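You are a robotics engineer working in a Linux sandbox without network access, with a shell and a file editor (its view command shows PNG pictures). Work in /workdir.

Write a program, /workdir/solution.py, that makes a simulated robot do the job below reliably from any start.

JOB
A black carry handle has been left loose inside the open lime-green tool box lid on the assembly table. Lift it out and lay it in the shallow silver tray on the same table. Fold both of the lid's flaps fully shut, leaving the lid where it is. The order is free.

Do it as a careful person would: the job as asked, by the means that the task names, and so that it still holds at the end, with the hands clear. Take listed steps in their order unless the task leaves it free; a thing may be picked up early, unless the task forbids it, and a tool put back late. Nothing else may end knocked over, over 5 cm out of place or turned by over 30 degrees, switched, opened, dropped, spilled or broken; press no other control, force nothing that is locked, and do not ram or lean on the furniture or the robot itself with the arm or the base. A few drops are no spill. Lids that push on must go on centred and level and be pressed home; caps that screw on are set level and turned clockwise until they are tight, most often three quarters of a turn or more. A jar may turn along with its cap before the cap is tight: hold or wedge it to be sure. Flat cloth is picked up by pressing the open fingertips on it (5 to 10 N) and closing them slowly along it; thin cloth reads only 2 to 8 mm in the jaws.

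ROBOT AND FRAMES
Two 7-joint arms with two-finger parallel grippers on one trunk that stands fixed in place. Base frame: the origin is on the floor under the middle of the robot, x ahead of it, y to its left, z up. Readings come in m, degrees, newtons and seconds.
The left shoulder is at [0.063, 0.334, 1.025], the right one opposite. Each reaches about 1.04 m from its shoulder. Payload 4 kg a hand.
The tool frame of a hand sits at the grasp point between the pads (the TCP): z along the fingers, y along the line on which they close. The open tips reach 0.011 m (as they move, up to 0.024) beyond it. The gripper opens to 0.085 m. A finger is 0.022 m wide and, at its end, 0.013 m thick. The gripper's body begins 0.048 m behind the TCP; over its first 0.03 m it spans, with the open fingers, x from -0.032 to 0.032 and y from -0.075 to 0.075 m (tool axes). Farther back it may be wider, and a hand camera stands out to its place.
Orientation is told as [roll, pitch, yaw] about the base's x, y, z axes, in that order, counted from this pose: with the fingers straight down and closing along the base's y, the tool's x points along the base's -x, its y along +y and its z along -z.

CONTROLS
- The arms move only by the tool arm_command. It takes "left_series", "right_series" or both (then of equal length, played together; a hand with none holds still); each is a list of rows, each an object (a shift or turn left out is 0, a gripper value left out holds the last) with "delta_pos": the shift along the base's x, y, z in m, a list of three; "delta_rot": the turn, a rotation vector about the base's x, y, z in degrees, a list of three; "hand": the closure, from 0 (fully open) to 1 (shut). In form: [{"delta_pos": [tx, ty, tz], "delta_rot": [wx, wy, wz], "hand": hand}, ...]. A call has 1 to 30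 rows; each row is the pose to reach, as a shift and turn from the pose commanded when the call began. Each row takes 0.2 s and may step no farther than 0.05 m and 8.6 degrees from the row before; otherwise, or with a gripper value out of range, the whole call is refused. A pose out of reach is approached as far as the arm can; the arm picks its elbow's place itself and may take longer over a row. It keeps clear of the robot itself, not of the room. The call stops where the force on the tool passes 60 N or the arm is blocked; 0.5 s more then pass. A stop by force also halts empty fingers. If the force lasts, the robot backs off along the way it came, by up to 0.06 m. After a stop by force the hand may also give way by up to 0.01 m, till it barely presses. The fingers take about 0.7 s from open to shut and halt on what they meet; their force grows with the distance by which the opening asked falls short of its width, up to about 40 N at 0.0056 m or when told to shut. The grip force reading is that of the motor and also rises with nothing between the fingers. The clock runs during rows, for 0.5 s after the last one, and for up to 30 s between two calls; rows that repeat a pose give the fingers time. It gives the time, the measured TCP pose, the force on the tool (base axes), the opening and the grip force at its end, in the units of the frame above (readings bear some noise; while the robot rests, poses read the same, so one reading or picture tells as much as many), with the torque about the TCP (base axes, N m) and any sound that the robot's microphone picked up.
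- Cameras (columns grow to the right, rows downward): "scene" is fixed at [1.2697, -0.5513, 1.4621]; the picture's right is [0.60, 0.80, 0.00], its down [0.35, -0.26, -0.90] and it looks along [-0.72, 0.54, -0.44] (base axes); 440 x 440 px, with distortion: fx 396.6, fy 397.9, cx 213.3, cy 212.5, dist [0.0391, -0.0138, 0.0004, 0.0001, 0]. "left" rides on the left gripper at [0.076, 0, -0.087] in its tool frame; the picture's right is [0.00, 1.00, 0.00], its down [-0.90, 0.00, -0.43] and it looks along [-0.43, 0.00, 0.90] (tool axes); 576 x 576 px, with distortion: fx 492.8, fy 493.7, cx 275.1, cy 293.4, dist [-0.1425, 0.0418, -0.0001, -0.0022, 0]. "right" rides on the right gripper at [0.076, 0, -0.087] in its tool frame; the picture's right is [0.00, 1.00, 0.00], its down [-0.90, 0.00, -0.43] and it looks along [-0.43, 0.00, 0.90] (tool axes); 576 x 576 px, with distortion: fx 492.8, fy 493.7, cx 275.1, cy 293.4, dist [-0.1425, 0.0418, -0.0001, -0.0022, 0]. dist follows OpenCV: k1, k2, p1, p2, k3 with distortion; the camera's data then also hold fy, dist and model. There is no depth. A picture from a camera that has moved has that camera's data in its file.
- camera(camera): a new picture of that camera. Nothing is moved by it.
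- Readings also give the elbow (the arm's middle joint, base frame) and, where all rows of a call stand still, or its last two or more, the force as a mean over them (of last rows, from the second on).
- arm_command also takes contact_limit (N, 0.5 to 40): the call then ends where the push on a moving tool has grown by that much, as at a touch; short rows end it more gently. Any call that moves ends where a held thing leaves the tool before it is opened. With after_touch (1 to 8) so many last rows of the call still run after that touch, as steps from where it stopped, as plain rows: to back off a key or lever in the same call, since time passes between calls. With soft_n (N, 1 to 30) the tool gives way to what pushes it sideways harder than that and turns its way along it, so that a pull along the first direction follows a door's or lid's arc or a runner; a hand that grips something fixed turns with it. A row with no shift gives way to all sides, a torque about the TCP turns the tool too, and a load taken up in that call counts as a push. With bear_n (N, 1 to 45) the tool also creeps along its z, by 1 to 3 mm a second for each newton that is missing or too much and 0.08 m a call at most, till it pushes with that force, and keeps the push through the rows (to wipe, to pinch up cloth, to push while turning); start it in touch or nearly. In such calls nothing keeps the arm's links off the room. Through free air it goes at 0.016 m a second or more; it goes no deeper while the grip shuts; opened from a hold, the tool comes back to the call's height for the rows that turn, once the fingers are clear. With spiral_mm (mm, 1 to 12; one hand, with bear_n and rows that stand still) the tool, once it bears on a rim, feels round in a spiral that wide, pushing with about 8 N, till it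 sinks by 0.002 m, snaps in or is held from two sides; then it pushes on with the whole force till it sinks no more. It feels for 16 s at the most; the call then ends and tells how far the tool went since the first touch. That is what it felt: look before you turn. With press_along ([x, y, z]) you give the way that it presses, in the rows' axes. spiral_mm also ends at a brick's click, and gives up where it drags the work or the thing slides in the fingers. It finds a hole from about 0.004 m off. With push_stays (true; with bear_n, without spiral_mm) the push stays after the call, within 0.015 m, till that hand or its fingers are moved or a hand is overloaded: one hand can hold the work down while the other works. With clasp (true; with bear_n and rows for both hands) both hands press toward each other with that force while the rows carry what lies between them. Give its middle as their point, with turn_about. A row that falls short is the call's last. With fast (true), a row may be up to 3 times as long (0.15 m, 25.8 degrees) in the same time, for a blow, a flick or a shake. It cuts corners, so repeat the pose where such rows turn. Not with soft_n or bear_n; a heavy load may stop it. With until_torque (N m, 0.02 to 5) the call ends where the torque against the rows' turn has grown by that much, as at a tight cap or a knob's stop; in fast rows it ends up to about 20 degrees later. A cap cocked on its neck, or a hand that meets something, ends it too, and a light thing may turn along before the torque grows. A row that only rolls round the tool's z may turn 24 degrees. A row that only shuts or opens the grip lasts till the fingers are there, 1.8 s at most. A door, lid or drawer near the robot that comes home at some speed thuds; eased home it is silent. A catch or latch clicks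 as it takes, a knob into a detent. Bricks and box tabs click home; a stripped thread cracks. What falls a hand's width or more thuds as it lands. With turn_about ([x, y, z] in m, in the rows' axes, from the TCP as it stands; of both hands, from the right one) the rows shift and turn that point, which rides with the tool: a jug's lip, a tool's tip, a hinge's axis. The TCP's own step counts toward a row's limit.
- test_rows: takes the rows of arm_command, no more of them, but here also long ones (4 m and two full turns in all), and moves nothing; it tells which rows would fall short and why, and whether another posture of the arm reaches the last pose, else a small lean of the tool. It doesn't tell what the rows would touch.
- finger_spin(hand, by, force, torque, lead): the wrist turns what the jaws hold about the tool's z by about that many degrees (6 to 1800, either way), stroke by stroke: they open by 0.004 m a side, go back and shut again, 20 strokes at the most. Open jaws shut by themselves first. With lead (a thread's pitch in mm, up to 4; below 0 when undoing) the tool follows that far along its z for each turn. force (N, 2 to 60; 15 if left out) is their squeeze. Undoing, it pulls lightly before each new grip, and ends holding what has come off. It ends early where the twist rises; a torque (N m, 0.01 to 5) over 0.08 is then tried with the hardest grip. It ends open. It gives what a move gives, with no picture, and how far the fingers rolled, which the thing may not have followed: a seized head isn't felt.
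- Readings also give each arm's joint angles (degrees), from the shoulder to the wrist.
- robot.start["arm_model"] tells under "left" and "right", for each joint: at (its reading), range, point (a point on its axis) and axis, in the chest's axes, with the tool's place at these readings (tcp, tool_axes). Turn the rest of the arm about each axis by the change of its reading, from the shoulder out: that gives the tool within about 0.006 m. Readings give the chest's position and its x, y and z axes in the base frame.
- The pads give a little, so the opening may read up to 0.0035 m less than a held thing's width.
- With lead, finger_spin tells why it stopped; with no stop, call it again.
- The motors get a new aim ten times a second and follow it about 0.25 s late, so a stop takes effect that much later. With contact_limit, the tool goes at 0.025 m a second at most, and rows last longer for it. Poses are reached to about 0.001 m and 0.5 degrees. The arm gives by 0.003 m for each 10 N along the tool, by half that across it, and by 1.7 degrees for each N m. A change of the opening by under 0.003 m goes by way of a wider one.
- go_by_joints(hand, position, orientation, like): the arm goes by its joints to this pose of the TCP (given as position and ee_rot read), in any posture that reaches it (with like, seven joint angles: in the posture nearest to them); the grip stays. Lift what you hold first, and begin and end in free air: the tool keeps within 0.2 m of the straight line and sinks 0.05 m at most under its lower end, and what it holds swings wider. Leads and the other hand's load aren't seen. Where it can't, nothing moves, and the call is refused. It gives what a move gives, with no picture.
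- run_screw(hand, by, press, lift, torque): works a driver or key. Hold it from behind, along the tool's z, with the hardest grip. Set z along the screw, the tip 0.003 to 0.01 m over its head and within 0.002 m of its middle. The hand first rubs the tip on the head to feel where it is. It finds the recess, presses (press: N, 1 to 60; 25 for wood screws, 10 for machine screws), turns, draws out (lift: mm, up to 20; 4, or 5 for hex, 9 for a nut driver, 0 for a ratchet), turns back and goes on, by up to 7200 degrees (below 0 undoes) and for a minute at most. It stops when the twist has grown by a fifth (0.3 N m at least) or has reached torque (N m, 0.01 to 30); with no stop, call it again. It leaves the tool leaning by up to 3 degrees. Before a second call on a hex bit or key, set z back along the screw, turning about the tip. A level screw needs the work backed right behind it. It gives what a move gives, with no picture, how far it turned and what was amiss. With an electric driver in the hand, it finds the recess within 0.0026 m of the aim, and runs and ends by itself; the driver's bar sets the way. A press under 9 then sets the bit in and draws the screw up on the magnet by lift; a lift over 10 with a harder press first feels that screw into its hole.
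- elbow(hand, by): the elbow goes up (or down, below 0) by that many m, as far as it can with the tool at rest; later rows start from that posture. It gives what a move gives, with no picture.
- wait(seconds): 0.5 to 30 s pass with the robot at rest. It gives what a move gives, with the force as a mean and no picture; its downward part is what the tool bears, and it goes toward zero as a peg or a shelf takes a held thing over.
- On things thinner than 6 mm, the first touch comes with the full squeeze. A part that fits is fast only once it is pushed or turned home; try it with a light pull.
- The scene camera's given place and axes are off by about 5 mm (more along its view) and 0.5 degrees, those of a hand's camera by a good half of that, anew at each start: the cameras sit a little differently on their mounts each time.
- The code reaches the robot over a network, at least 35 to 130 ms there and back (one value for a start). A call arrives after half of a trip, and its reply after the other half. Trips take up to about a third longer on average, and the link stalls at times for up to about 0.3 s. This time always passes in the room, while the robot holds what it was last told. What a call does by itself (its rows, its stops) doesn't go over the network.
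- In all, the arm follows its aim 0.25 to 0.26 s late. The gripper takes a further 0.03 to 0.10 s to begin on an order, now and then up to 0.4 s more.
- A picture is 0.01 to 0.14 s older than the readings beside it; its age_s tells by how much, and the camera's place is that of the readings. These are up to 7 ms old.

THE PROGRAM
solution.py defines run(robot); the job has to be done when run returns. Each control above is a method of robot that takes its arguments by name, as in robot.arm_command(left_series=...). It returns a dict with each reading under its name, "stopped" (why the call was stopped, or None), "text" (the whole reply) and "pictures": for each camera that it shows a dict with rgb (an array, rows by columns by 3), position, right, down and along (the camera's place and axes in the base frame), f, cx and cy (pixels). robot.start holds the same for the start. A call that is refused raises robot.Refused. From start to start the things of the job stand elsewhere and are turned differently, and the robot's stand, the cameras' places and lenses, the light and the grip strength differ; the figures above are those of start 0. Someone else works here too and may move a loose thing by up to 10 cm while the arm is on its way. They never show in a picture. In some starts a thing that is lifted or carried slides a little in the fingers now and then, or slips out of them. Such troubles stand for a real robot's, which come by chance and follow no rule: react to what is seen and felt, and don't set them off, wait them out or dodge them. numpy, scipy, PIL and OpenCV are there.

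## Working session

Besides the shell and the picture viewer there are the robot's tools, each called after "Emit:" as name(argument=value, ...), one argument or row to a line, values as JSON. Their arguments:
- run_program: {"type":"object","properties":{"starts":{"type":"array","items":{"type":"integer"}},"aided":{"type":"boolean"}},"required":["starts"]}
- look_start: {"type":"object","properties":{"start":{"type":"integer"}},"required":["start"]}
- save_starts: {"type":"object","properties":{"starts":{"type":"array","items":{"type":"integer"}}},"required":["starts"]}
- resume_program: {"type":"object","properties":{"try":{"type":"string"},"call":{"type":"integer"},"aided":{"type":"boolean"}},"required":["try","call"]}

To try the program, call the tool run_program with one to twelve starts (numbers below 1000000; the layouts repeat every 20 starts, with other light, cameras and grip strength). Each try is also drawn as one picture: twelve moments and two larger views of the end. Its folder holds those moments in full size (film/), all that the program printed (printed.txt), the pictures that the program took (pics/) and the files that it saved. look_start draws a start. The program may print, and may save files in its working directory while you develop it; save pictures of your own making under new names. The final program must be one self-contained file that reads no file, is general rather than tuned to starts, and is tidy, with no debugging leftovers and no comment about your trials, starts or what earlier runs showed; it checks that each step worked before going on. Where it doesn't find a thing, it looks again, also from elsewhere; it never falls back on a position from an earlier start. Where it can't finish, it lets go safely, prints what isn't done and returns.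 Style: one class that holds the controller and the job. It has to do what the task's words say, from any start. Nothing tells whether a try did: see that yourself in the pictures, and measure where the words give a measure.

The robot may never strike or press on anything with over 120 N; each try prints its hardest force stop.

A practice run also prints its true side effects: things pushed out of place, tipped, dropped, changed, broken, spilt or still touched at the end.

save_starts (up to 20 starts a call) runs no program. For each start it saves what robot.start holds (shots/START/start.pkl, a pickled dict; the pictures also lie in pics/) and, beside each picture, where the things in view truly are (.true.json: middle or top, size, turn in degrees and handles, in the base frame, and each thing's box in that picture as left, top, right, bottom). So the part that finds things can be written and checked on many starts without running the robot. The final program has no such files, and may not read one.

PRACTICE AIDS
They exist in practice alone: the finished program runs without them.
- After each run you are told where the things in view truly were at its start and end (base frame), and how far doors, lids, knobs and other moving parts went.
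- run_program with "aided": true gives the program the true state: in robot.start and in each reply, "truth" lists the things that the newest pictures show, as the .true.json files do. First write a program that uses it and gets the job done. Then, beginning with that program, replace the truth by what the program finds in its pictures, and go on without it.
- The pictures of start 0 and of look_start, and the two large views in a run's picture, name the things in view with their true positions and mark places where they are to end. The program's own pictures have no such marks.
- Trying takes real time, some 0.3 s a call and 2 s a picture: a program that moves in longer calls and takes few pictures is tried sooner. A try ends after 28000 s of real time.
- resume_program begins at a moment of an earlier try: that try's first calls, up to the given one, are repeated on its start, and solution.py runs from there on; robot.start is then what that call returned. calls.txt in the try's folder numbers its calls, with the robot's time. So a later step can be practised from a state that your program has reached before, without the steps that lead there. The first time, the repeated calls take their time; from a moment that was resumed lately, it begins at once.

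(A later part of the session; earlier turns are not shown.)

```bash
cd /workdir && sed -n 420,900p dev/job.py
```

```text
            plan = self.plan_transfer(handle)
            if plan is None:
                raise RuntimeError('there is no room to grip the handle')
            if self.pick(plan):
                expected = self.deliver(plan)
        raise RuntimeError('the handle could not be brought to the tray')

    def pick(self, plan):
        """Grips the handle as planned, provided that it is still there when the hand arrives."""
        hand, back = plan['hand'], frame(-STANDOFF * Z)
        self.take_turn(hand)
        self.set_opening(hand, plan['opening'])
        if not self.travel(hand, plan['grasp'] @ back):
            self.failed_grasps.append(plan['grasp'])
            return False
        handle = self.confirm_handle(hand, plan['handle'])
        if handle is None:
            return False
        grasp = handle @ np.linalg.inv(plan['handle']) @ plan['grasp']
        self.slide(hand, grasp @ back)
        self.slide(hand, grasp, guard=5)
        short = (grasp[:3, 3] - self.tool(hand)[:3, 3]) @ grasp[:3, 2]
        handle = self.confirm_handle(hand, handle)
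        if handle is not None:
            if short < 0.004 and abs(self.set_opening(hand, 0) - plan['width']) < 0.007:
                self.held[hand] = np.linalg.inv(self.tool(hand)) @ handle
                return True
            self.failed_grasps.append(grasp)
            self.set_opening(hand, plan['opening'])
        self.slide(hand, self.tool(hand) @ back, guard=10)
        return False

    def deliver(self, plan):
        """Carries the gripped handle to the tray or to the handover place; tells where it should now be."""
        hand, place = plan['hand'], plan['place']
        origin, hold = self.tool(hand), self.held[hand]
        if plan['to_tray'] and self.travel(hand, frame(0.04 * Z) @ origin):
            self.find_tray()
            place = self.plan_place(hand, hold[None], np.zeros(1), np.array([plan['width']]), True)[1]
        if self.holding(hand) and (place is None or not self.travel(hand, frame(0.03 * Z) @ place)):
            self.failed_grasps.append(origin)
            if self.holding(hand):
                self.travel(hand, origin)
        if self.holding(hand):
            self.set_down(hand, 0.045)
        self.held[hand] = None
        where = (self.tool(hand) @ hold)[:3, 3]
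        return np.r_[where[:2], self.floor_under(where) + 0.02]

    def set_down(self, hand, depth):
        """Lowers the held handle until it touches, lets it go and draws the fingers off it."""
        self.slide(hand, frame(-depth * Z) @ self.tool(hand), guard=2.5)
        self.held[hand] = None
        self.set_opening(hand, self.opening(hand) + 0.016)
        self.slide(hand, self.tool(hand) @ frame(-0.035 * Z), guard=8)

    def shut_flap(self, side):
        for _ in range(3):
            self.find_lid()
            if self.flaps[side] > 45:
                self.fold_flap(side)
            if self.flap_is_shut(side):
                return
            self.flaps[side] = 90.0
        raise RuntimeError('a flap does not shut')

    def fold_flap(self, side):
        """Takes the flap's tab loosely between the fingers and eases it down on the inner one."""
        hand, start = 'right', self.flaps[side]
        entry = self.flap_pose(side, start, 0.04, 0.018)
        self.set_opening(hand, 0.04)
        if not (self.travel(hand, frame(0.04 * Z) @ entry) and self.slide(hand, entry, guard=5)):
            self.slide(hand, frame(0.04 * Z) @ entry, guard=10)
            return
        angles = np.r_[start, np.arange(start, 15, -3), np.arange(15, -4, -1.5)]
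        openings = np.interp(angles, [35, 55, 90], [0.05, 0.022, 0.02])
        gaps = np.interp(angles, [60, 90], [0, 0.008])
        self.follow(hand, [self.flap_pose(side, *step) for step in zip(angles, openings, gaps)], 8, openings)
        self.flaps[side] = 0.0
        self.slide(hand, frame(-side * 0.012 * self.lid[:3, 1]) @ self.tool(hand), guard=8)
        self.slide(hand, self.tool(hand) @ frame(-0.03 * Z), guard=8)

    def flap_pose(self, side, angle, opening, gap):
        """The tool pose with the tab between the fingers, at a gap from the inner one."""
        leaning = turn(X, side * np.interp(angle, [15, 90], [42, 0]))
        axes = leaning @ turn(Y, -12) @ CAMERA_OUTWARD
        tab = placed(flap_frame(side, angle), [TAB_RADIUS * Y])[0]
        overlap = np.interp(angle, [15, 40, 90], [0.007, 0.013, 0.016])
        tips = tab + leaning @ (side * (opening / 2 - gap) * Y - overlap * Z)
        return self.lid @ frame(tips - fingertip(opening) * axes[:, 2], axes)

    def flap_is_shut(self, side):
        """Feels for the flap's free edge with the shut fingertips."""
        hand = 'right'
        tips = self.lid @ tool_at((-0.03, side * 0.052, SHUT_FLAP_TOP, 0, -10, 0))
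        touching = frame(0.0019 * Z) @ tips @ frame(-fingertip(0) * Z)
        self.set_opening(hand, 0)
        if not self.travel(hand, frame(0.03 * Z) @ touching):
            return False
        touched = not self.slide(hand, frame(-0.008 * Z) @ touching, guard=3, step=0.002)
        height = self.tool(hand)[2, 3] - touching[2, 3]
        self.slide(hand, frame(0.03 * Z) @ touching)
        return touched and height < 0.003

    def withdraw(self):
        """Lays down what a hand still holds and parks both hands."""
        for hand in PARKING:
            try:
                if self.holding(hand):
                    self.set_down(hand, 0.35)
                if self.lid is not None:
                    self.travel(hand, tool_at(PARKING[hand]))
            except self.robot.Refused as refusal:
                print(f'The {hand} hand could not be parked: {refusal}')

    # Finding things

    @staticmethod
    def stated_camera(shot):
        return frame(shot['position'], np.transpose([shot['right'], shot['down'], shot['along']]))

    @staticmethod
    def undistorted(shot, camera):
        """A view: feature images for an ideal lens, the pixels that show the scene, and the camera's pose."""
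        lens = np.array([[shot['f'], 0, shot['cx']], [0, shot.get('fy', shot['f']), shot['cy']], [0, 0, 1]])
        ideal = np.array([[FOCAL, 0, IMAGE_SIZE / 2], [0, FOCAL, IMAGE_SIZE / 2], [0, 0, 1]])
        u, v = cv2.initUndistortRectifyMap(lens, np.array(shot.get('dist', np.zeros(5)), float), None, ideal,
                                           (IMAGE_SIZE, IMAGE_SIZE), cv2.CV_32FC1)
        rgb = cv2.remap(shot['rgb'], u, v, cv2.INTER_LINEAR, borderMode=cv2.BORDER_REPLICATE).astype(np.float32)
        rows, columns = shot['rgb'].shape[:2]
        green = np.maximum(rgb[..., 1] - rgb[..., 2], 0)
        dark = -np.log(rgb.max(axis=2) + 0.7 * green + 15)
        return {'camera': camera, 'free': np.float32((u > 1) & (u < columns - 2) & (v > 1) & (v < rows - 2)),
                'dark': cv2.morphologyEx(dark, cv2.MORPH_OPEN, cv2.getStructuringElement(cv2.MORPH_ELLIPSE, (7, 7))),
                'lines': np.minimum(cv2.morphologyEx(dark, cv2.MORPH_TOPHAT, np.ones((11, 11), np.uint8)), 0.5),
                'lime': 1.6 * green / (rgb[..., 1] + 40)}

    def shoot(self, hand):
        return self.call('camera', camera=hand)['pictures'][hand]

    def calibrate(self, hand, shots):
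        """Corrects the camera's place on the hand by where the open pads appear."""
        mount = self.mounts[hand]
        views = [self.undistorted(shot, np.eye(4)) for shot in shots]
        for view in views:
            view['free'] = np.zeros_like(view['free'])
            view['free'][:560, 105:535] = 1

        def seen_from_camera(values):
            return frame(values[:3], turn(values[3:])) @ np.linalg.inv(mount)

        fits = [fit_outline(views, 'dark', lambda values: [placed(seen_from_camera(values), pad) for pad in PADS],
                            (0, 0, depth, 0, 0, 0), [0.004] * 3 + [0.3] * 3, (24, 16, 10, 6, 4, 3))
                for depth in (-0.004, 0, 0.004)]
        values, quality = max(fits, key=lambda result: result[1])
        if quality > 0.4:
            self.mounts[hand] = np.linalg.inv(seen_from_camera(values))

    def picture(self, hand):
        """A view of the hand's camera, with the fingers and what they hold masked out."""
        shot, tool = self.shoot(hand), self.tool(hand)
        view = self.undistorted(shot, tool @ self.mounts[hand])
        half = self.opening(hand) / 2
        links = [(-0.02, 0.02, half, half + 0.03, -0.05, -0.022), (-0.02, 0.02, 0.04, 0.075, -0.07, -0.035)]
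        boxes = list(gripper_boxes(2 * half)[:6]) + mirrored(links)
        parts = [placed(tool, corners(box + np.tile([-0.002, 0.002], 3))) for box in boxes]
        if self.held[hand] is not None:
            parts += [placed(tool @ self.held[hand], corners(box + np.tile([-0.003, 0.003], 3))) for box in HANDLE_BOXES]
        view['free'] *= 1 - silhouette(view, parts)
        return view

    def look_at(self, hand, target, distance, pitch=0, roll=0):
        """A view of a point from as near the wanted direction as there is room; None if there is none."""
        self.take_turn(hand)
        loaded = self.held[hand] is not None
        ranges, pitches, rolls, aims = grid(distance + np.arange(-0.08, 0.13, 0.04), np.arange(-42, 20, 6),
                                            np.arange(-36, 37, 6), (-0.3, 0.3) if loaded else (0,))
        sights = turn(X, rolls) @ turn(Y, pitches) @ LOOKING_DOWN
        eyes = target - ranges[:, None] * sights[:, :, 2]
        tools = frame(eyes, sights @ turn(Y, np.degrees(aims))) @ np.linalg.inv(self.mounts[hand])
        costs = np.abs(ranges - distance) / 0.04 + np.hypot(pitches - pitch, rolls - roll) / 6
        costs += 8 * hidden(eyes, np.asarray(target), self.obstacles())
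        costs[strain(hand, tools) > -0.02] = np.inf
        opening = self.opening(hand) if loaded else FULL_OPEN
        best, _ = cheapest(costs, lambda chosen: 3 * tightness(
            self.clearance(tools[chosen], opening, 0.04, self.held[hand]) - 0.01, 0.03), 50)
        if best is None or not self.travel(hand, tools[best]):
            return None
        if not loaded:
            self.set_opening(hand, FULL_OPEN)
        return self.picture(hand)

    def find_lid(self):
        """Measures the lid's pose and the angles of its flaps."""
        for shift in (0, 0.15, -0.15):
            if self.lid is not None:
                break
            parking = frame(shift * Y) @ tool_at(PARKING['right'])
            self.slide('right', parking, step=0.04)
            self.lid = self.guess_lid(self.picture('right'))
        if self.lid is None:
            raise RuntimeError('the lid is not to be seen')
        for distance in (0.38, 0.44, 0.34):
            targets = placed(self.lid, [(0.06, 0, HINGE_Z), (-0.13, 0, HINGE_Z)])
            views = [view for view in (self.look_at('right', target, distance) for target in targets) if view]
            guess = (*self.lid[:2, 3], np.degrees(np.arctan2(self.lid[1, 0], self.lid[0, 0])), self.flaps[1], self.flaps[-1])
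            values, quality = fit_outline(views, 'lime', lid_parts, guess, (0.02, 0.02, 3, 8, 8),
                                          (30, 20, 14, 10, 6, 4, 3)) if views else (guess, 0)
            if quality > 0.45:
                self.lid = frame((values[0], values[1], 0), turn(Z, values[2]))
                self.flaps = {1: values[3], -1: values[4]}
                return
        raise RuntimeError('the lid could not be measured')

    @staticmethod
    def guess_lid(view):
        """The pose at which the open lid best covers the largest lime patch, or None."""
        patches = cv2.findContours(np.uint8((view['lime'] > 0.5) * view['free']), cv2.RETR_EXTERNAL, cv2.CHAIN_APPROX_SIMPLE)[0]
        patch = max(patches, key=cv2.contourArea, default=None)
        if patch is None or cv2.contourArea(patch) < 15000:
            return None
        lime = cv2.fillConvexPoly(np.zeros_like(view['free']), cv2.convexHull(patch), 1)
        middle = on_plane(view, np.argwhere(lime).mean(axis=0)[::-1], HINGE_Z)

        def mismatch(values):
            return (np.abs(silhouette(view, lid_parts((*values, 90, 90))) - lime) * view['free']).sum()

        shifts = np.transpose(grid(np.arange(-0.2, 0.21, 0.025), np.arange(-0.1, 0.11, 0.025), 0))
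        simplex = min(np.r_[middle[:2], 0] + shifts, key=mismatch) + np.vstack([np.zeros(3), np.diag([0.02, 0.02, 5])])
        x, y, yaw = minimize(mismatch, simplex[0], method='Nelder-Mead', options={'initial_simplex': simplex, 'maxfev': 150}).x
        return frame((x, y, 0), turn(Z, yaw))

    def find_tray(self):
        """Looks for the tray until a view finds it where the one before did."""
        hand = 'left'
        targets = [] if self.tray is None else [self.tray[:3, 3]]
        for target in targets + list(placed(self.lid, [spot + (TABLE_TOP,) for spot in TRAY_SEARCH])):
            known, distance = self.tray, 0.5 if self.tray is None else 0.38
            for _ in range(3):
                view = self.look_at(hand, target, distance)
                tray = view and self.spot_tray(view)
                if tray is None:
                    break
                if known is not None and np.linalg.norm(tray[:3, 3] - known[:3, 3]) < 0.012:
                    self.tray = tray
                    return
                known, target, distance = tray, tray[:3, 3], distance - 0.04
        raise RuntimeError('the tray is not to be seen')

    def spot_tray(self, view):
        """The tray's pose by the thin dark line of its rim, or None."""
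        length, width = TRAY_HALF
        strips = [(x * length, y * width, 0.065, 0.004) for x in (-0.62, 0, 0.62) for y in (-1, 1)]
        strips += [(x * length, y * width, 0.004, 0.045) for x in (-1, 1) for y in (-0.45, 0.45)]

        def score(means):
            return np.sqrt(np.nan_to_num(means, nan=0.04).clip(0)).mean(axis=0) ** 2

        _, rough = scan(view, view['lines'], TRAY_RIM - 0.004, strips, score, 0.003, range(0, 180, 3))[0]
        yaws = np.degrees(np.arctan2(rough[1, 0], rough[0, 0])) + np.arange(-3, 4)
        value, tray = scan(view, view['lines'], TRAY_RIM - 0.004, strips, score, 0.0015, yaws)[0]
        return frame((*tray[:2, 3], TRAY_FLOOR), tray[:3, :3]) if value > 0.15 else None

    def find_handle(self, expected):
        """The handle's pose from two views, looking first where it is expected and then all over the station."""
        spots = placed(self.lid, [spot + (1.1,) for spot in HANDLE_SEARCH])
        spots[:, 2] = [self.floor_under(spot) + 0.02 for spot in spots]
        for target in [expected, expected] + sorted(spots, key=lambda spot: np.linalg.norm(spot - expected)):
            hand = self.nearer_hand(target)
            first = self.look_at(hand, target, 0.32)
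            for guess in self.spot_handle(first) if first else []:
                second = self.look_at(hand, guess[:3, 3], 0.27, pitch=-22)
                handle, quality = self.fit_any_way_up([first, second], guess, 45) if second else (None, 0)
                if quality > 0.45:
                    return self.settled([first, second], handle, quality)
        raise RuntimeError('the handle is not to be seen')

    def spot_handle(self, view):
        """The likeliest poses of the handle in one view: dark bars of its size whose outline fits."""
        strips = [(x, 0, 0.05, 0.008) for x in (-0.05, 0, 0.05)] + [(0, y, 0.09, 0.008) for y in (-0.025, 0.025)]
        strips += [(x, 0, 0.016, 0.016) for x in (-0.108, 0.108)]

        def score(means):
            bar = np.fmin.reduce(means[:3]) + 0 * means[1]
            contrasts = np.nan_to_num(bar - means[3:], nan=0.3).clip(-1, 1)
            return contrasts[:2].min(axis=0) + 0.5 * contrasts.sum(axis=0) + 0 * bar

        found = sum((scan(view, view['dark'], height, strips, score, 0.003, range(0, 180, 6)) for height in (0.885, 0.98, 1.05)), [])
        bars = []
        for value, bar in sorted(found, key=lambda item: -item[0]):
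            pixel = project(view, bar[:3, 3])
            new = all(np.linalg.norm(pixel - project(view, other[:3, 3])) > 60 for other in bars)
            if value > 0.7 and len(bars) < 4 and new and bar[2, 3] - self.floor_under(bar[:3, 3]) < 0.07:
                bars.append(bar)
        fits = sorted((self.fit_any_way_up([view], bar, 90) for bar in bars), key=lambda result: -result[1])
        return [handle for handle, quality in fits[:2] if quality > 0.4]

    def fit_handle(self, views, guess, spread, reaches):
        def pose(values):
            return frame(guess[:3, 3] + values[:3], turn(values[3:]) @ guess[:3, :3])

        values, quality = fit_outline(views, 'dark', lambda values: [placed(p, part) for p in [pose(values)] for part in HANDLE_PARTS],
                                      np.zeros(6), spread, reaches, self.obstacles(0))
        return pose(values), quality

    def fit_any_way_up(self, views, guess, step):
        """The best free fit of the handle from guesses that are rolled about the bar."""
        bar = frame(GRIP_SITES[0][0]) if len(views) > 1 else np.eye(4)
        guesses = guess @ bar @ frame(axes=turn(X, np.arange(0, 360, step))) @ np.linalg.inv(frame(GRIP_SITES[0][0]))
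        fits = [self.fit_handle(views, g, (0.02, 0.02, 0.03, 20, 20, 15), (24, 16, 10, 6, 4, 3)) for g in guesses]
        handles = np.array([handle for handle, _ in fits])
        afloat = least_gap(solids(handles, HANDLE_BOXES), self.obstacles(0), 0.05)
        qualities = [quality for _, quality in fits] * (0.7 + 0.3 * np.exp(-(afloat * len(views) / 0.02) ** 2))
        return handles[np.argmax(qualities)], qualities.max()

    def settled(self, views, handle, quality):
        """The pose refitted as lying flat on what is under it, if the views agree with that."""
        roll = 90 * round(np.degrees(np.arctan2(handle[2, 1], handle[2, 2])) / 90)
        heading = turn(Z, np.degrees(np.arctan2(handle[1, 0], handle[0, 0])))
        flat = resting(frame((*handle[:2, 3], self.floor_under(handle[:3, 3])), heading), roll)
        if np.abs(placed(flat, HANDLE_POINTS) - placed(handle, HANDLE_POINTS)).max() < 0.008:
            flat, flat_quality = self.fit_handle(views, flat, (0.005, 0.005, 0.0003, 0.5, 0.2, 3), (6, 4, 3))
            if flat_quality > quality - 0.12:
                return flat
        return handle

    def confirm_handle(self, hand, handle):
        """The handle's pose in a new close view, or None if it is no longer where it was."""
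        seen, quality = self.fit_handle([self.picture(hand)], handle, (0.003, 0.003, 0.0003, 0.2, 0.2, 1.5), (24, 16, 10, 6, 4))
        moved = np.linalg.norm(placed(seen, HANDLE_POINTS) - placed(handle, HANDLE_POINTS), axis=1).max()
        return seen if quality > 0.3 and moved < 0.005 else None

    def near_tray(self, point):
        return np.linalg.norm(point[:2] - self.tray[:2, 3]) < 0.15

    def in_tray(self, handle):
        points = placed(np.linalg.inv(self.tray) @ handle, HANDLE_POINTS)
        return (np.abs(points[:, :2]) < TRAY_HALF).all() and abs(points[:, 2].min()) < 0.006 and abs(handle[2, 0]) < 0.04

    # Planning

    def obstacles(self, play=LID_PLAY):
        """Everything that stands still, as solids; the station is widened by the lid's play in its nest."""
        station = np.array(STATION_BOXES + mirrored(STATION_BOXES_EITHER_SIDE)) + (-play, play, 0, 0, 0, 0)
        groups = [solids(self.lid, station), solids(self.lid, LID_BOXES + mirrored(LID_BOXES_EITHER_SIDE))]
        groups += [solids(self.lid @ flap_frame(side, angle), FLAP_BOXES) for side, angle in self.flaps.items()]
        if self.tray is not None:
            (x, y), rim = TRAY_HALF, TRAY_RIM - TRAY_FLOOR
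            groups.append(solids(self.tray, [(-x, x, -y, y, -0.004, 0), (-x - 0.002, 0.003 - x, -y, y, 0, rim),
                                             (x - 0.003, x + 0.002, -y, y, 0, rim)] + mirrored([(-x, x, y - 0.003, y + 0.002, 0, rim)])))
        return joined(groups)

    def floor_under(self, point):
        """The height of the highest surface straight below a point."""
        poses, halves = self.obstacles(0)
        local = placed(np.linalg.inv(poses), [point])[:, 0]
        below = (np.abs(local[:, :2]) < halves[:, :2]).all(axis=1) & (local[:, 2] > halves[:, 2]) & (poses[:, 2, 2] > 0.99)
        return np.max((poses[:, 2, 3] + halves[:, 2])[below], initial=TABLE_TOP)

    def clearance(self, tools, openings, far, hold=None):
        groups = [solids(tools, gripper_boxes(openings))]
        if hold is not None:
            groups.append(solids(tools @ hold, HANDLE_BOXES))
        return least_gap(joined(groups), self.obstacles(), far)

    def nearer_hand(self, point):
        return 'left' if placed(np.linalg.inv(self.lid), [point])[0, 1] > 0.19 else 'right'

    def plan_transfer(self, handle):
        """The best grasp and place: the tray if a hand reaches both, or else the handover place."""
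        plans = []
        for hand in PARKING:
            grasps, costs, openings, widths = self.plan_grasps(hand, handle)
            for to_tray in (True, False) if hand == 'left' else (False,):
                best, place, cost = self.plan_place(hand, np.linalg.inv(grasps) @ handle, costs, widths, to_tray)
                if best is not None:
                    plans.append({'hand': hand, 'handle': handle, 'grasp': grasps[best], 'opening': openings[best],
                                  'width': widths[best], 'place': place, 'to_tray': to_tray, 'cost': cost + 15 * (not to_tray)})
        return min(plans, key=lambda plan: plan['cost'], default=None)

    def plan_grasps(self, hand, handle):
        """For each way of approach the best grasp that has room: poses, costs, openings and expected widths."""
        options = [self.site_grasps(handle, *site) for site in GRIP_SITES]
        grasps, costs, openings, widths = (np.concatenate(column) for column in zip(*options))
        costs += strain_cost(hand, grasps) + strain_cost(hand, grasps @ frame(-STANDOFF * Z))
        for failed in self.failed_grasps:
            apart = np.linalg.norm(grasps[..., :3, 3] - failed[:3, 3], axis=-1) / 0.008
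            costs += 4 * np.exp(-apart ** 2 - (angle_between(grasps[..., :3, 2], failed[:3, 2]) / 10) ** 2)
        for pose, opening in ((grasps, openings), (grasps, widths), (grasps @ frame(-0.03 * Z), openings)):
            live = np.isfinite(costs)
            costs[live] += tightness(self.clearance(pose[live], opening[live], 0.008), 0.008) / 2
        ways = np.nonzero(np.isfinite(costs).any(axis=1))[0]
        best = ways, costs[ways].argmin(axis=1)
        return grasps[best], costs[best], openings[best], widths[best]

    @staticmethod
    def site_grasps(handle, middle, lengthwise, section, cost):
        """Grasps across one site of the handle, a row for each way of approach and a column for each depth and gap."""
        middle, lengthwise = placed(handle, [middle])[0], handle[:3, :3] @ unit(np.array(lengthwise, float))
        usable = abs(lengthwise[2]) < 0.75 and (cost < 7 or handle[2, 2] < -0.5)
        rolls, pitches, ways = (column[:, None] for column in grid(np.arange(-48, 49, 4) if usable else [],
                                                                   (-30, -18, -8, 0, 8, 18, 30), (-1, 1)))
        overlaps, choice = grid((0.006, 0.009, 0.013, 0.018), range(5))
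        gaps = np.array([(0.012, 0.012), (0.006, 0.006), (0.003, 0.006), (0.006, 0.003), (0.003, 0.003)])[choice]
        down = unit(lengthwise * lengthwise[2] - Z)
        level = np.transpose([lengthwise, np.cross(down, lengthwise), down])
        square = level @ turn(Z, 90 - 90 * ways) @ turn(X, rolls)
        sides = np.array([handle[:3, 1], np.cross(lengthwise, handle[:3, 1])]) * np.array(section)[:, None]
        across, deep = np.abs(square[..., 1] @ sides.T), np.abs(square[..., 2] @ sides.T)
        facing = (across / section).argmax(axis=-1)[..., None]
        skew = np.degrees(np.arccos(np.clip((across / section).max(axis=-1), 0, 1)))
        widths = 2 * across.sum(axis=-1) - 0.002 * np.sin(np.radians(2 * skew))
        openings = widths + gaps.sum(axis=1)
        beyond = overlaps + (np.take_along_axis(deep, facing, -1) - np.take_along_axis(deep, 1 - facing, -1))[..., 0]
        along = (beyond - 0.008 * np.abs(np.sin(np.radians(pitches)))) / np.cos(np.radians(pitches)) - fingertip(widths)
        shift = (gaps[:, 0] - gaps[:, 1])[:, None] / 2 * Y + along[..., None] * Z
        grasps = frame(middle, square @ turn(Y, pitches)) @ frame(shift)
        costs = (cost + np.interp(overlaps, (0.006, 0.009, 0.013, 0.018), (5, 2.2, 0.6, 0)) + (0.003 / gaps).sum(axis=1) ** 2 / 2
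                 + (skew / 25) ** 2 + (pitches / 20) ** 2)
        return grasps, costs, openings, np.broadcast_to(widths, costs.shape)

    def plan_place(self, hand, holds, hold_costs, widths, to_tray):
        """The best hold (by index), the tool pose that lays the handle down with it, and their cost."""
        if to_tray:
            spots, spot_costs = self.tray @ frame(np.outer((0, -0.018, 0.018), Y)), np.array([0, 2, 2])
        else:
            spots = self.lid @ frame([spot + (TABLE_TOP,) for spot in HANDOVER_SPOTS])
            spot_costs = 30 * np.linalg.norm(spots[:, :3, 3] - spots[0, :3, 3], axis=1)
        spot, yaws, rolls, pitches = grid(range(len(spots)), (0, 180), np.arange(-180, 180, 5), (0, -8, 8) if to_tray else (0,))
        rests = resting(spots[spot] @ frame(axes=turn(Z, yaws)), rolls, pitches)
        rest_costs = spot_costs[spot] + np.minimum((((rolls + 45) % 90 - 45) / 8) ** 2, 8) + (pitches / 3) ** 2
        releases = np.linalg.inv(holds)
        hold, rest = np.nonzero(releases[:, :3, 2] @ rests[:, 2, :3].T < -0.55)
        tools = rests[rest] @ releases[hold]

        def extra_cost(chosen):
            places, opening = tools[chosen], widths[hold[chosen]] + 0.016
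            poses = (places, frame(0.03 * Z) @ places, places @ frame(-0.035 * Z))
            gaps = np.min([self.clearance(frame(0.004 * Z) @ pose, opening, 0.02) for pose in poses], axis=0)
            return tightness(gaps - 0.003, 0.017) + np.max([strain_cost(hand, pose) for pose in poses[1:]], axis=0)

        best, cost = cheapest(hold_costs[hold] + rest_costs[rest] + strain_cost(hand, tools), extra_cost, 500)
        return (None, None, cost) if best is None else (hold[best], tools[best], cost)

    def plan_route(self, hand, goal):
        """Tool coordinates along a short and roomy way to the goal, or None."""
        ends, opening, hold = np.array([self.tool(hand), goal]), self.opening(hand), self.held[hand]
        start, end = map(coordinates, ends)
        ways_up = [[np.r_[way / way[2], 0, 0, 0] for way in (Z, -pose[:3, 2], Z + unit((SHOULDERS[hand] - pose[:3, 3]) * (1, 1, 0)))]
                   for pose in ends]
        routes = [line_through([start, end], 0.01)]
        for height, out, down, swing in itertools.product(np.arange(0.96, 1.3, 0.04), *ways_up, (0, 0.12)):
            first, last = start + out * max(height - start[2], 0), end + down * max(height - end[2], 0)
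            routes.append(line_through([start, first, (first + last) / 2 - np.r_[swing * X, 0, 0, 0], last, end], 0.01))
        wanted = 0.03 if hold is None else 0.04
        least = min(self.clearance(ends, opening, wanted, hold).min() - 0.003, 0.004)
        most_strain = max(strain(hand, ends).max(), 0) + 0.03

        def extra_cost(chosen):
            tools = tool_at(routes[chosen[0]][0])
            if strain(hand, tools).max() > most_strain:
                return np.array([np.inf])
            gaps = self.clearance(tools, opening, wanted, hold)
            return np.array([0.06 * ((1 - gaps / wanted) ** 2).sum() if gaps.min() > least else np.inf])

        best, _ = cheapest(np.array([length for _, length in routes]), extra_cost, 1)
        return None if best is None else routes[best][0]

    # Moving

    def call(self, control, **arguments):
        reply = getattr(self.robot, control)(**arguments)
        self.state.update(reply)
        return reply

    def tool(self, hand):
        turned = Rotation.from_euler('xyz', self.state[f'{hand}_ee_rot'], degrees=True).as_matrix()
        return frame(self.state[f'{hand}_position'], turned @ FINGERS_DOWN)

    def opening(self, hand):
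        return float(np.clip(self.state[f'{hand}_grip_width'], 0, FULL_OPEN))
```

```bash
cd /workdir && cat dev/dbg.py dev/mk.sh dev/ed.py dev/viz.py; ls dev runs | head -100
```

```text
# ---------------------------------------------------------------- development harness
import pickle, time, functools
VERBOSE = True
LOG = []
def fmt(job, v, tool=True):
    if isinstance(v, np.ndarray) and v.shape == (4, 4):
        L = np.eye(4) if job.lid is None else job.lid
        w = np.linalg.inv(L) @ v
        if w[2, 2] < -0.5 and tool: return 'T' + str(np.round(w[:3, 3], 3).tolist() + np.round(coordinates(w)[3:]).astype(int).tolist())
        return 'P' + str(np.round(w[:3, 3], 4).tolist() + np.round(Rotation.from_matrix(w[:3, :3]).as_euler('xyz', degrees=True), 1).tolist())
    if isinstance(v, np.ndarray): return str(np.round(v, 3).tolist()) if v.size < 8 else 'arr'
    if isinstance(v, dict): return 'view%d' % v['n'] if 'n' in v else '{' + ' '.join(f'{k}={fmt(job, x)}' for k, x in v.items() if k != 'handle') + '}'
    if isinstance(v, (list, tuple)): return '(' + ','.join(fmt(job, x, tool) for x in v) + ')'
    if isinstance(v, float): return '%.3f' % v
    return str(v)
class Dev(ToolBoxJob):
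    truth = {}; views = []; calls = 0
    def call(self, control, **a):
        r = super().call(control, **a); Dev.calls += 1
        for t in r.get('truth') or []: self.truth[t['name']] = t
        heard = [l for l in r['text'].split('\n') if 'heard' in l or 'out of reach' in l]
        if r.get('stopped') or heard:
            h = 'left' if 'left_series' in a else 'right'
            LOG.append(f"   #{Dev.calls} t={r['t']} {h} stop={str(r.get('stopped')).split('): ')[-1][:22]} {heard} {fmt(self, self.tool(h))} F={r[h + '_ft_force']}")
        return r
    def shoot(self, hand):
        self.last = super().shoot(hand); return self.last
    def picture(self, hand):
        v = super().picture(hand); v['n'] = len(self.views)
        self.views.append(dict(shot=self.last, camera=v['camera'], free=np.packbits(v['free'] > 0.5), truth=dict(self.truth), lid=self.lid, tray=self.tray, flaps=dict(self.flaps), tool=self.tool(hand), hand=hand, opening=self.opening(hand)))
        return v
    def tr(self, name):
        t = self.truth.get(name)
        if not t: return ''
        p = np.array(t.get('centre', t.get('top'))); p = placed(np.linalg.inv(self.lid), [p])[0]
        return f" TRUE {p.round(4).tolist()} yaw {t['yaw']} tilt {t.get('tilt')}"
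def traced(name):
    f = getattr(ToolBoxJob, name)
    def g(self, *a, **k):
        t = time.process_time(); r = f(self, *a, **k)
        extra = ''
        if name in ('find_handle', 'confirm_handle'): extra = f'q={self.q:.2f}' + self.tr('carry handle')
        if name == 'find_tray': extra = fmt(self, self.tray) + self.tr('weighing tray')
        if name == 'find_lid':
            extra = f"{self.lid[:2, 3].round(4)} {np.degrees(self.lid[1, 0]):.2f} {fmt(self, list(self.flaps.values()))}"
            l, q = self.truth.get('left flap of lid number one'), self.truth.get('right flap of lid number one')
            if l and q: extra += f" TRUE {(np.array(l['pivot']) + q['pivot'])[:2] / 2} {l['now']} {q['now']}"
        if name == 'travel' and r: return r
        if name == 'look_at' and r: return r
        args = fmt(self, a) if name in ('travel', 'look_at', 'set_opening', 'spot_handle', 'flap_is_shut') else ''
        if name == 'set_opening' and a[1] > 0: return r
        LOG.append(f"#{Dev.calls} v{len(self.views)} {name}{args} -> {fmt(self, r, 'handle' not in name)} {extra} [{time.process_time() - t:.0f}s]")
        return r
    setattr(Dev, name, g)
for _n in 'find_lid find_tray find_handle spot_handle confirm_handle plan_transfer pick deliver travel look_at set_opening flap_is_shut'.split(): traced(_n)
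_fit = ToolBoxJob.fit_handle
def _fh(self, views, guess, spread, reaches):
    r = _fit(self, views, guess, spread, reaches)
    self.q = r[1]
    return r
Dev.fit_handle = _fh
def run(robot):
    job = Dev(robot)
    try:
        job.run()
    finally:
        LOG.append(f"end t={job.state['t']} calls={Dev.calls} undone={job.undone} cpu={time.process_time():.0f}")
        open('log.txt', 'w').write('\n'.join(LOG) + '\n'); pickle.dump(job.views, open('views.pkl', 'wb'))
#!/bin/sh
cd /workdir/dev; cat job.py dbg.py $@ > ../solution.py; python3 -m py_compile ../solution.py
def sub(*pairs,f='job.py'):
    s=open(f).read()
    for a,b in zip(pairs[::2],pairs[1::2]):
        assert s.count(a)==1,(s.count(a),a)
        s=s.replace(a,b)
    open(f,'w').write(s)
def between(a,b,new,f='job.py'):
    s=open(f).read(); assert s.count(a)==1,(s.count(a),a); i=s.index(a); k=s.index(b,i+1)
    open(f,'w').write(s[:i]+new+s[k:])
from job import *
def draw(view,feature,parts,screens=None,scale=2,crop=True,size=None):
    im=np.uint8(np.clip(view['rgb'][...,::-1],0,255)).copy(); im=np.uint8(im*(0.6+0.4*view['free'][...,None]))
    im=cv2.resize(im,None,fx=scale,fy=scale,interpolation=cv2.INTER_CUBIC)
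    w,n=outline(view,parts,screens); px=project(view,w@np.vstack(parts))
    if len(px):
      m,pk=edge_offsets(view[feature],px,n,3)
      for p,a,b in zip(px,m,pk):
        cv2.circle(im,tuple(np.int32(((p+.5)*scale-.5)*16)),18,(255,0,255) if b>.15 and abs(a)<1.5 else (0,0,255) if b>.15 else (255,100,0),-1,cv2.LINE_AA,4)
    if crop:
        q=project(view,np.vstack(parts)).clip(0,639)*scale; c=(q.min(0)+q.max(0))/2; h=int(max(q.max(0)-q.min(0))/2+20)
        im=cv2.getRectSubPix(im,(2*h,2*h),tuple(map(float,c)))
    return cv2.resize(im,(size,size),interpolation=cv2.INTER_AREA) if size else im
def hp(H): return [placed(H,p) for p in HANDLE_PARTS]
def tile(ims,cols,name='../v/a.png'):
    ims=list(ims)
    while len(ims)%cols: ims.append(ims[0]*0)
    cv2.imwrite(name,np.vstack([np.hstack(ims[i:i+cols]) for i in range(0,len(ims),cols)]))
import pickle,glob
class _R: start=pickle.load(open('../shots/0/start.pkl','rb'))
_c={}
def views(run,s='*'):
    f=glob.glob(f'../runs/{run:03d}_start{s}/views.pkl')[0]
    if f not in _c: _c[f]=pickle.load(open(f,'rb'))
    return _c[f]
def mkview(d):
    v=ToolBoxJob.undistorted(d['shot'],d['camera']); sh=d['shot']
    lens=np.array([[sh['f'],0,sh['cx']],[0,sh['fy'],sh['cy']],[0,0,1]]); ideal=np.array([[FOCAL,0,320],[0,FOCAL,320],[0,0,1.]])
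    u,w=cv2.initUndistortRectifyMap(lens,np.array(sh['dist'],float),None,ideal,(640,640),cv2.CV_32FC1)
    v['rgb']=cv2.remap(sh['rgb'],u,w,cv2.INTER_LINEAR).astype(np.float32)
    v['free']=np.unpackbits(d['free']).reshape(640,640).astype(np.float32); v['truth']=d['truth']; v['d']=d
    return v
def V(run,n,s='*'): return mkview(views(run,s)[n])
def J(v):
    j=ToolBoxJob(_R); d=v['d']; j.lid,j.tray,j.flaps=d['lid'],d['tray'],dict(d['flaps']); return j
def eu(j,h): 
    h=np.linalg.inv(j.lid)@h
    return h[:3,3].round(4).tolist()+Rotation.from_matrix(h[:3,:3]).as_euler('xyz',degrees=True).round(1).tolist()
def wire(im,v,sol,col=(0,255,255)):
    for P,h in zip(*sol):
        c=placed(P,corners(np.ravel(np.c_[-h,h])))
        for a,b in itertools.combinations(range(8),2):
            if bin(a^b).count('1')==1:
                pts=np.linspace(c[a],c[b],12); loc=(pts-v['camera'][:3,3])@v['camera'][:3,2]; q=project(v,pts[loc>0.05])
                if len(q)>1: cv2.polylines(im,[np.int32(q*16)],False,col,1,cv2.LINE_AA,4)
    return im
dev:
core.py
dbg.py
ed.py
job.py
mk.sh
old.py
t1.py
t2.py
t3.py
t4.py
t5.py
t6.py
t7.py
t8.py
viz.py

runs:
002_start1
003_start0
004_start0
005_start0
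006_start0
007_start0
008_start0
009_start0
010_start1
010_start2
010_start3
010_start4
010_start5
010_start6
011_start1
012_start1
013_start0
014_start0
015_start1
016_start0
016_start2
016_start3
016_start4
016_start5
016_start6
```

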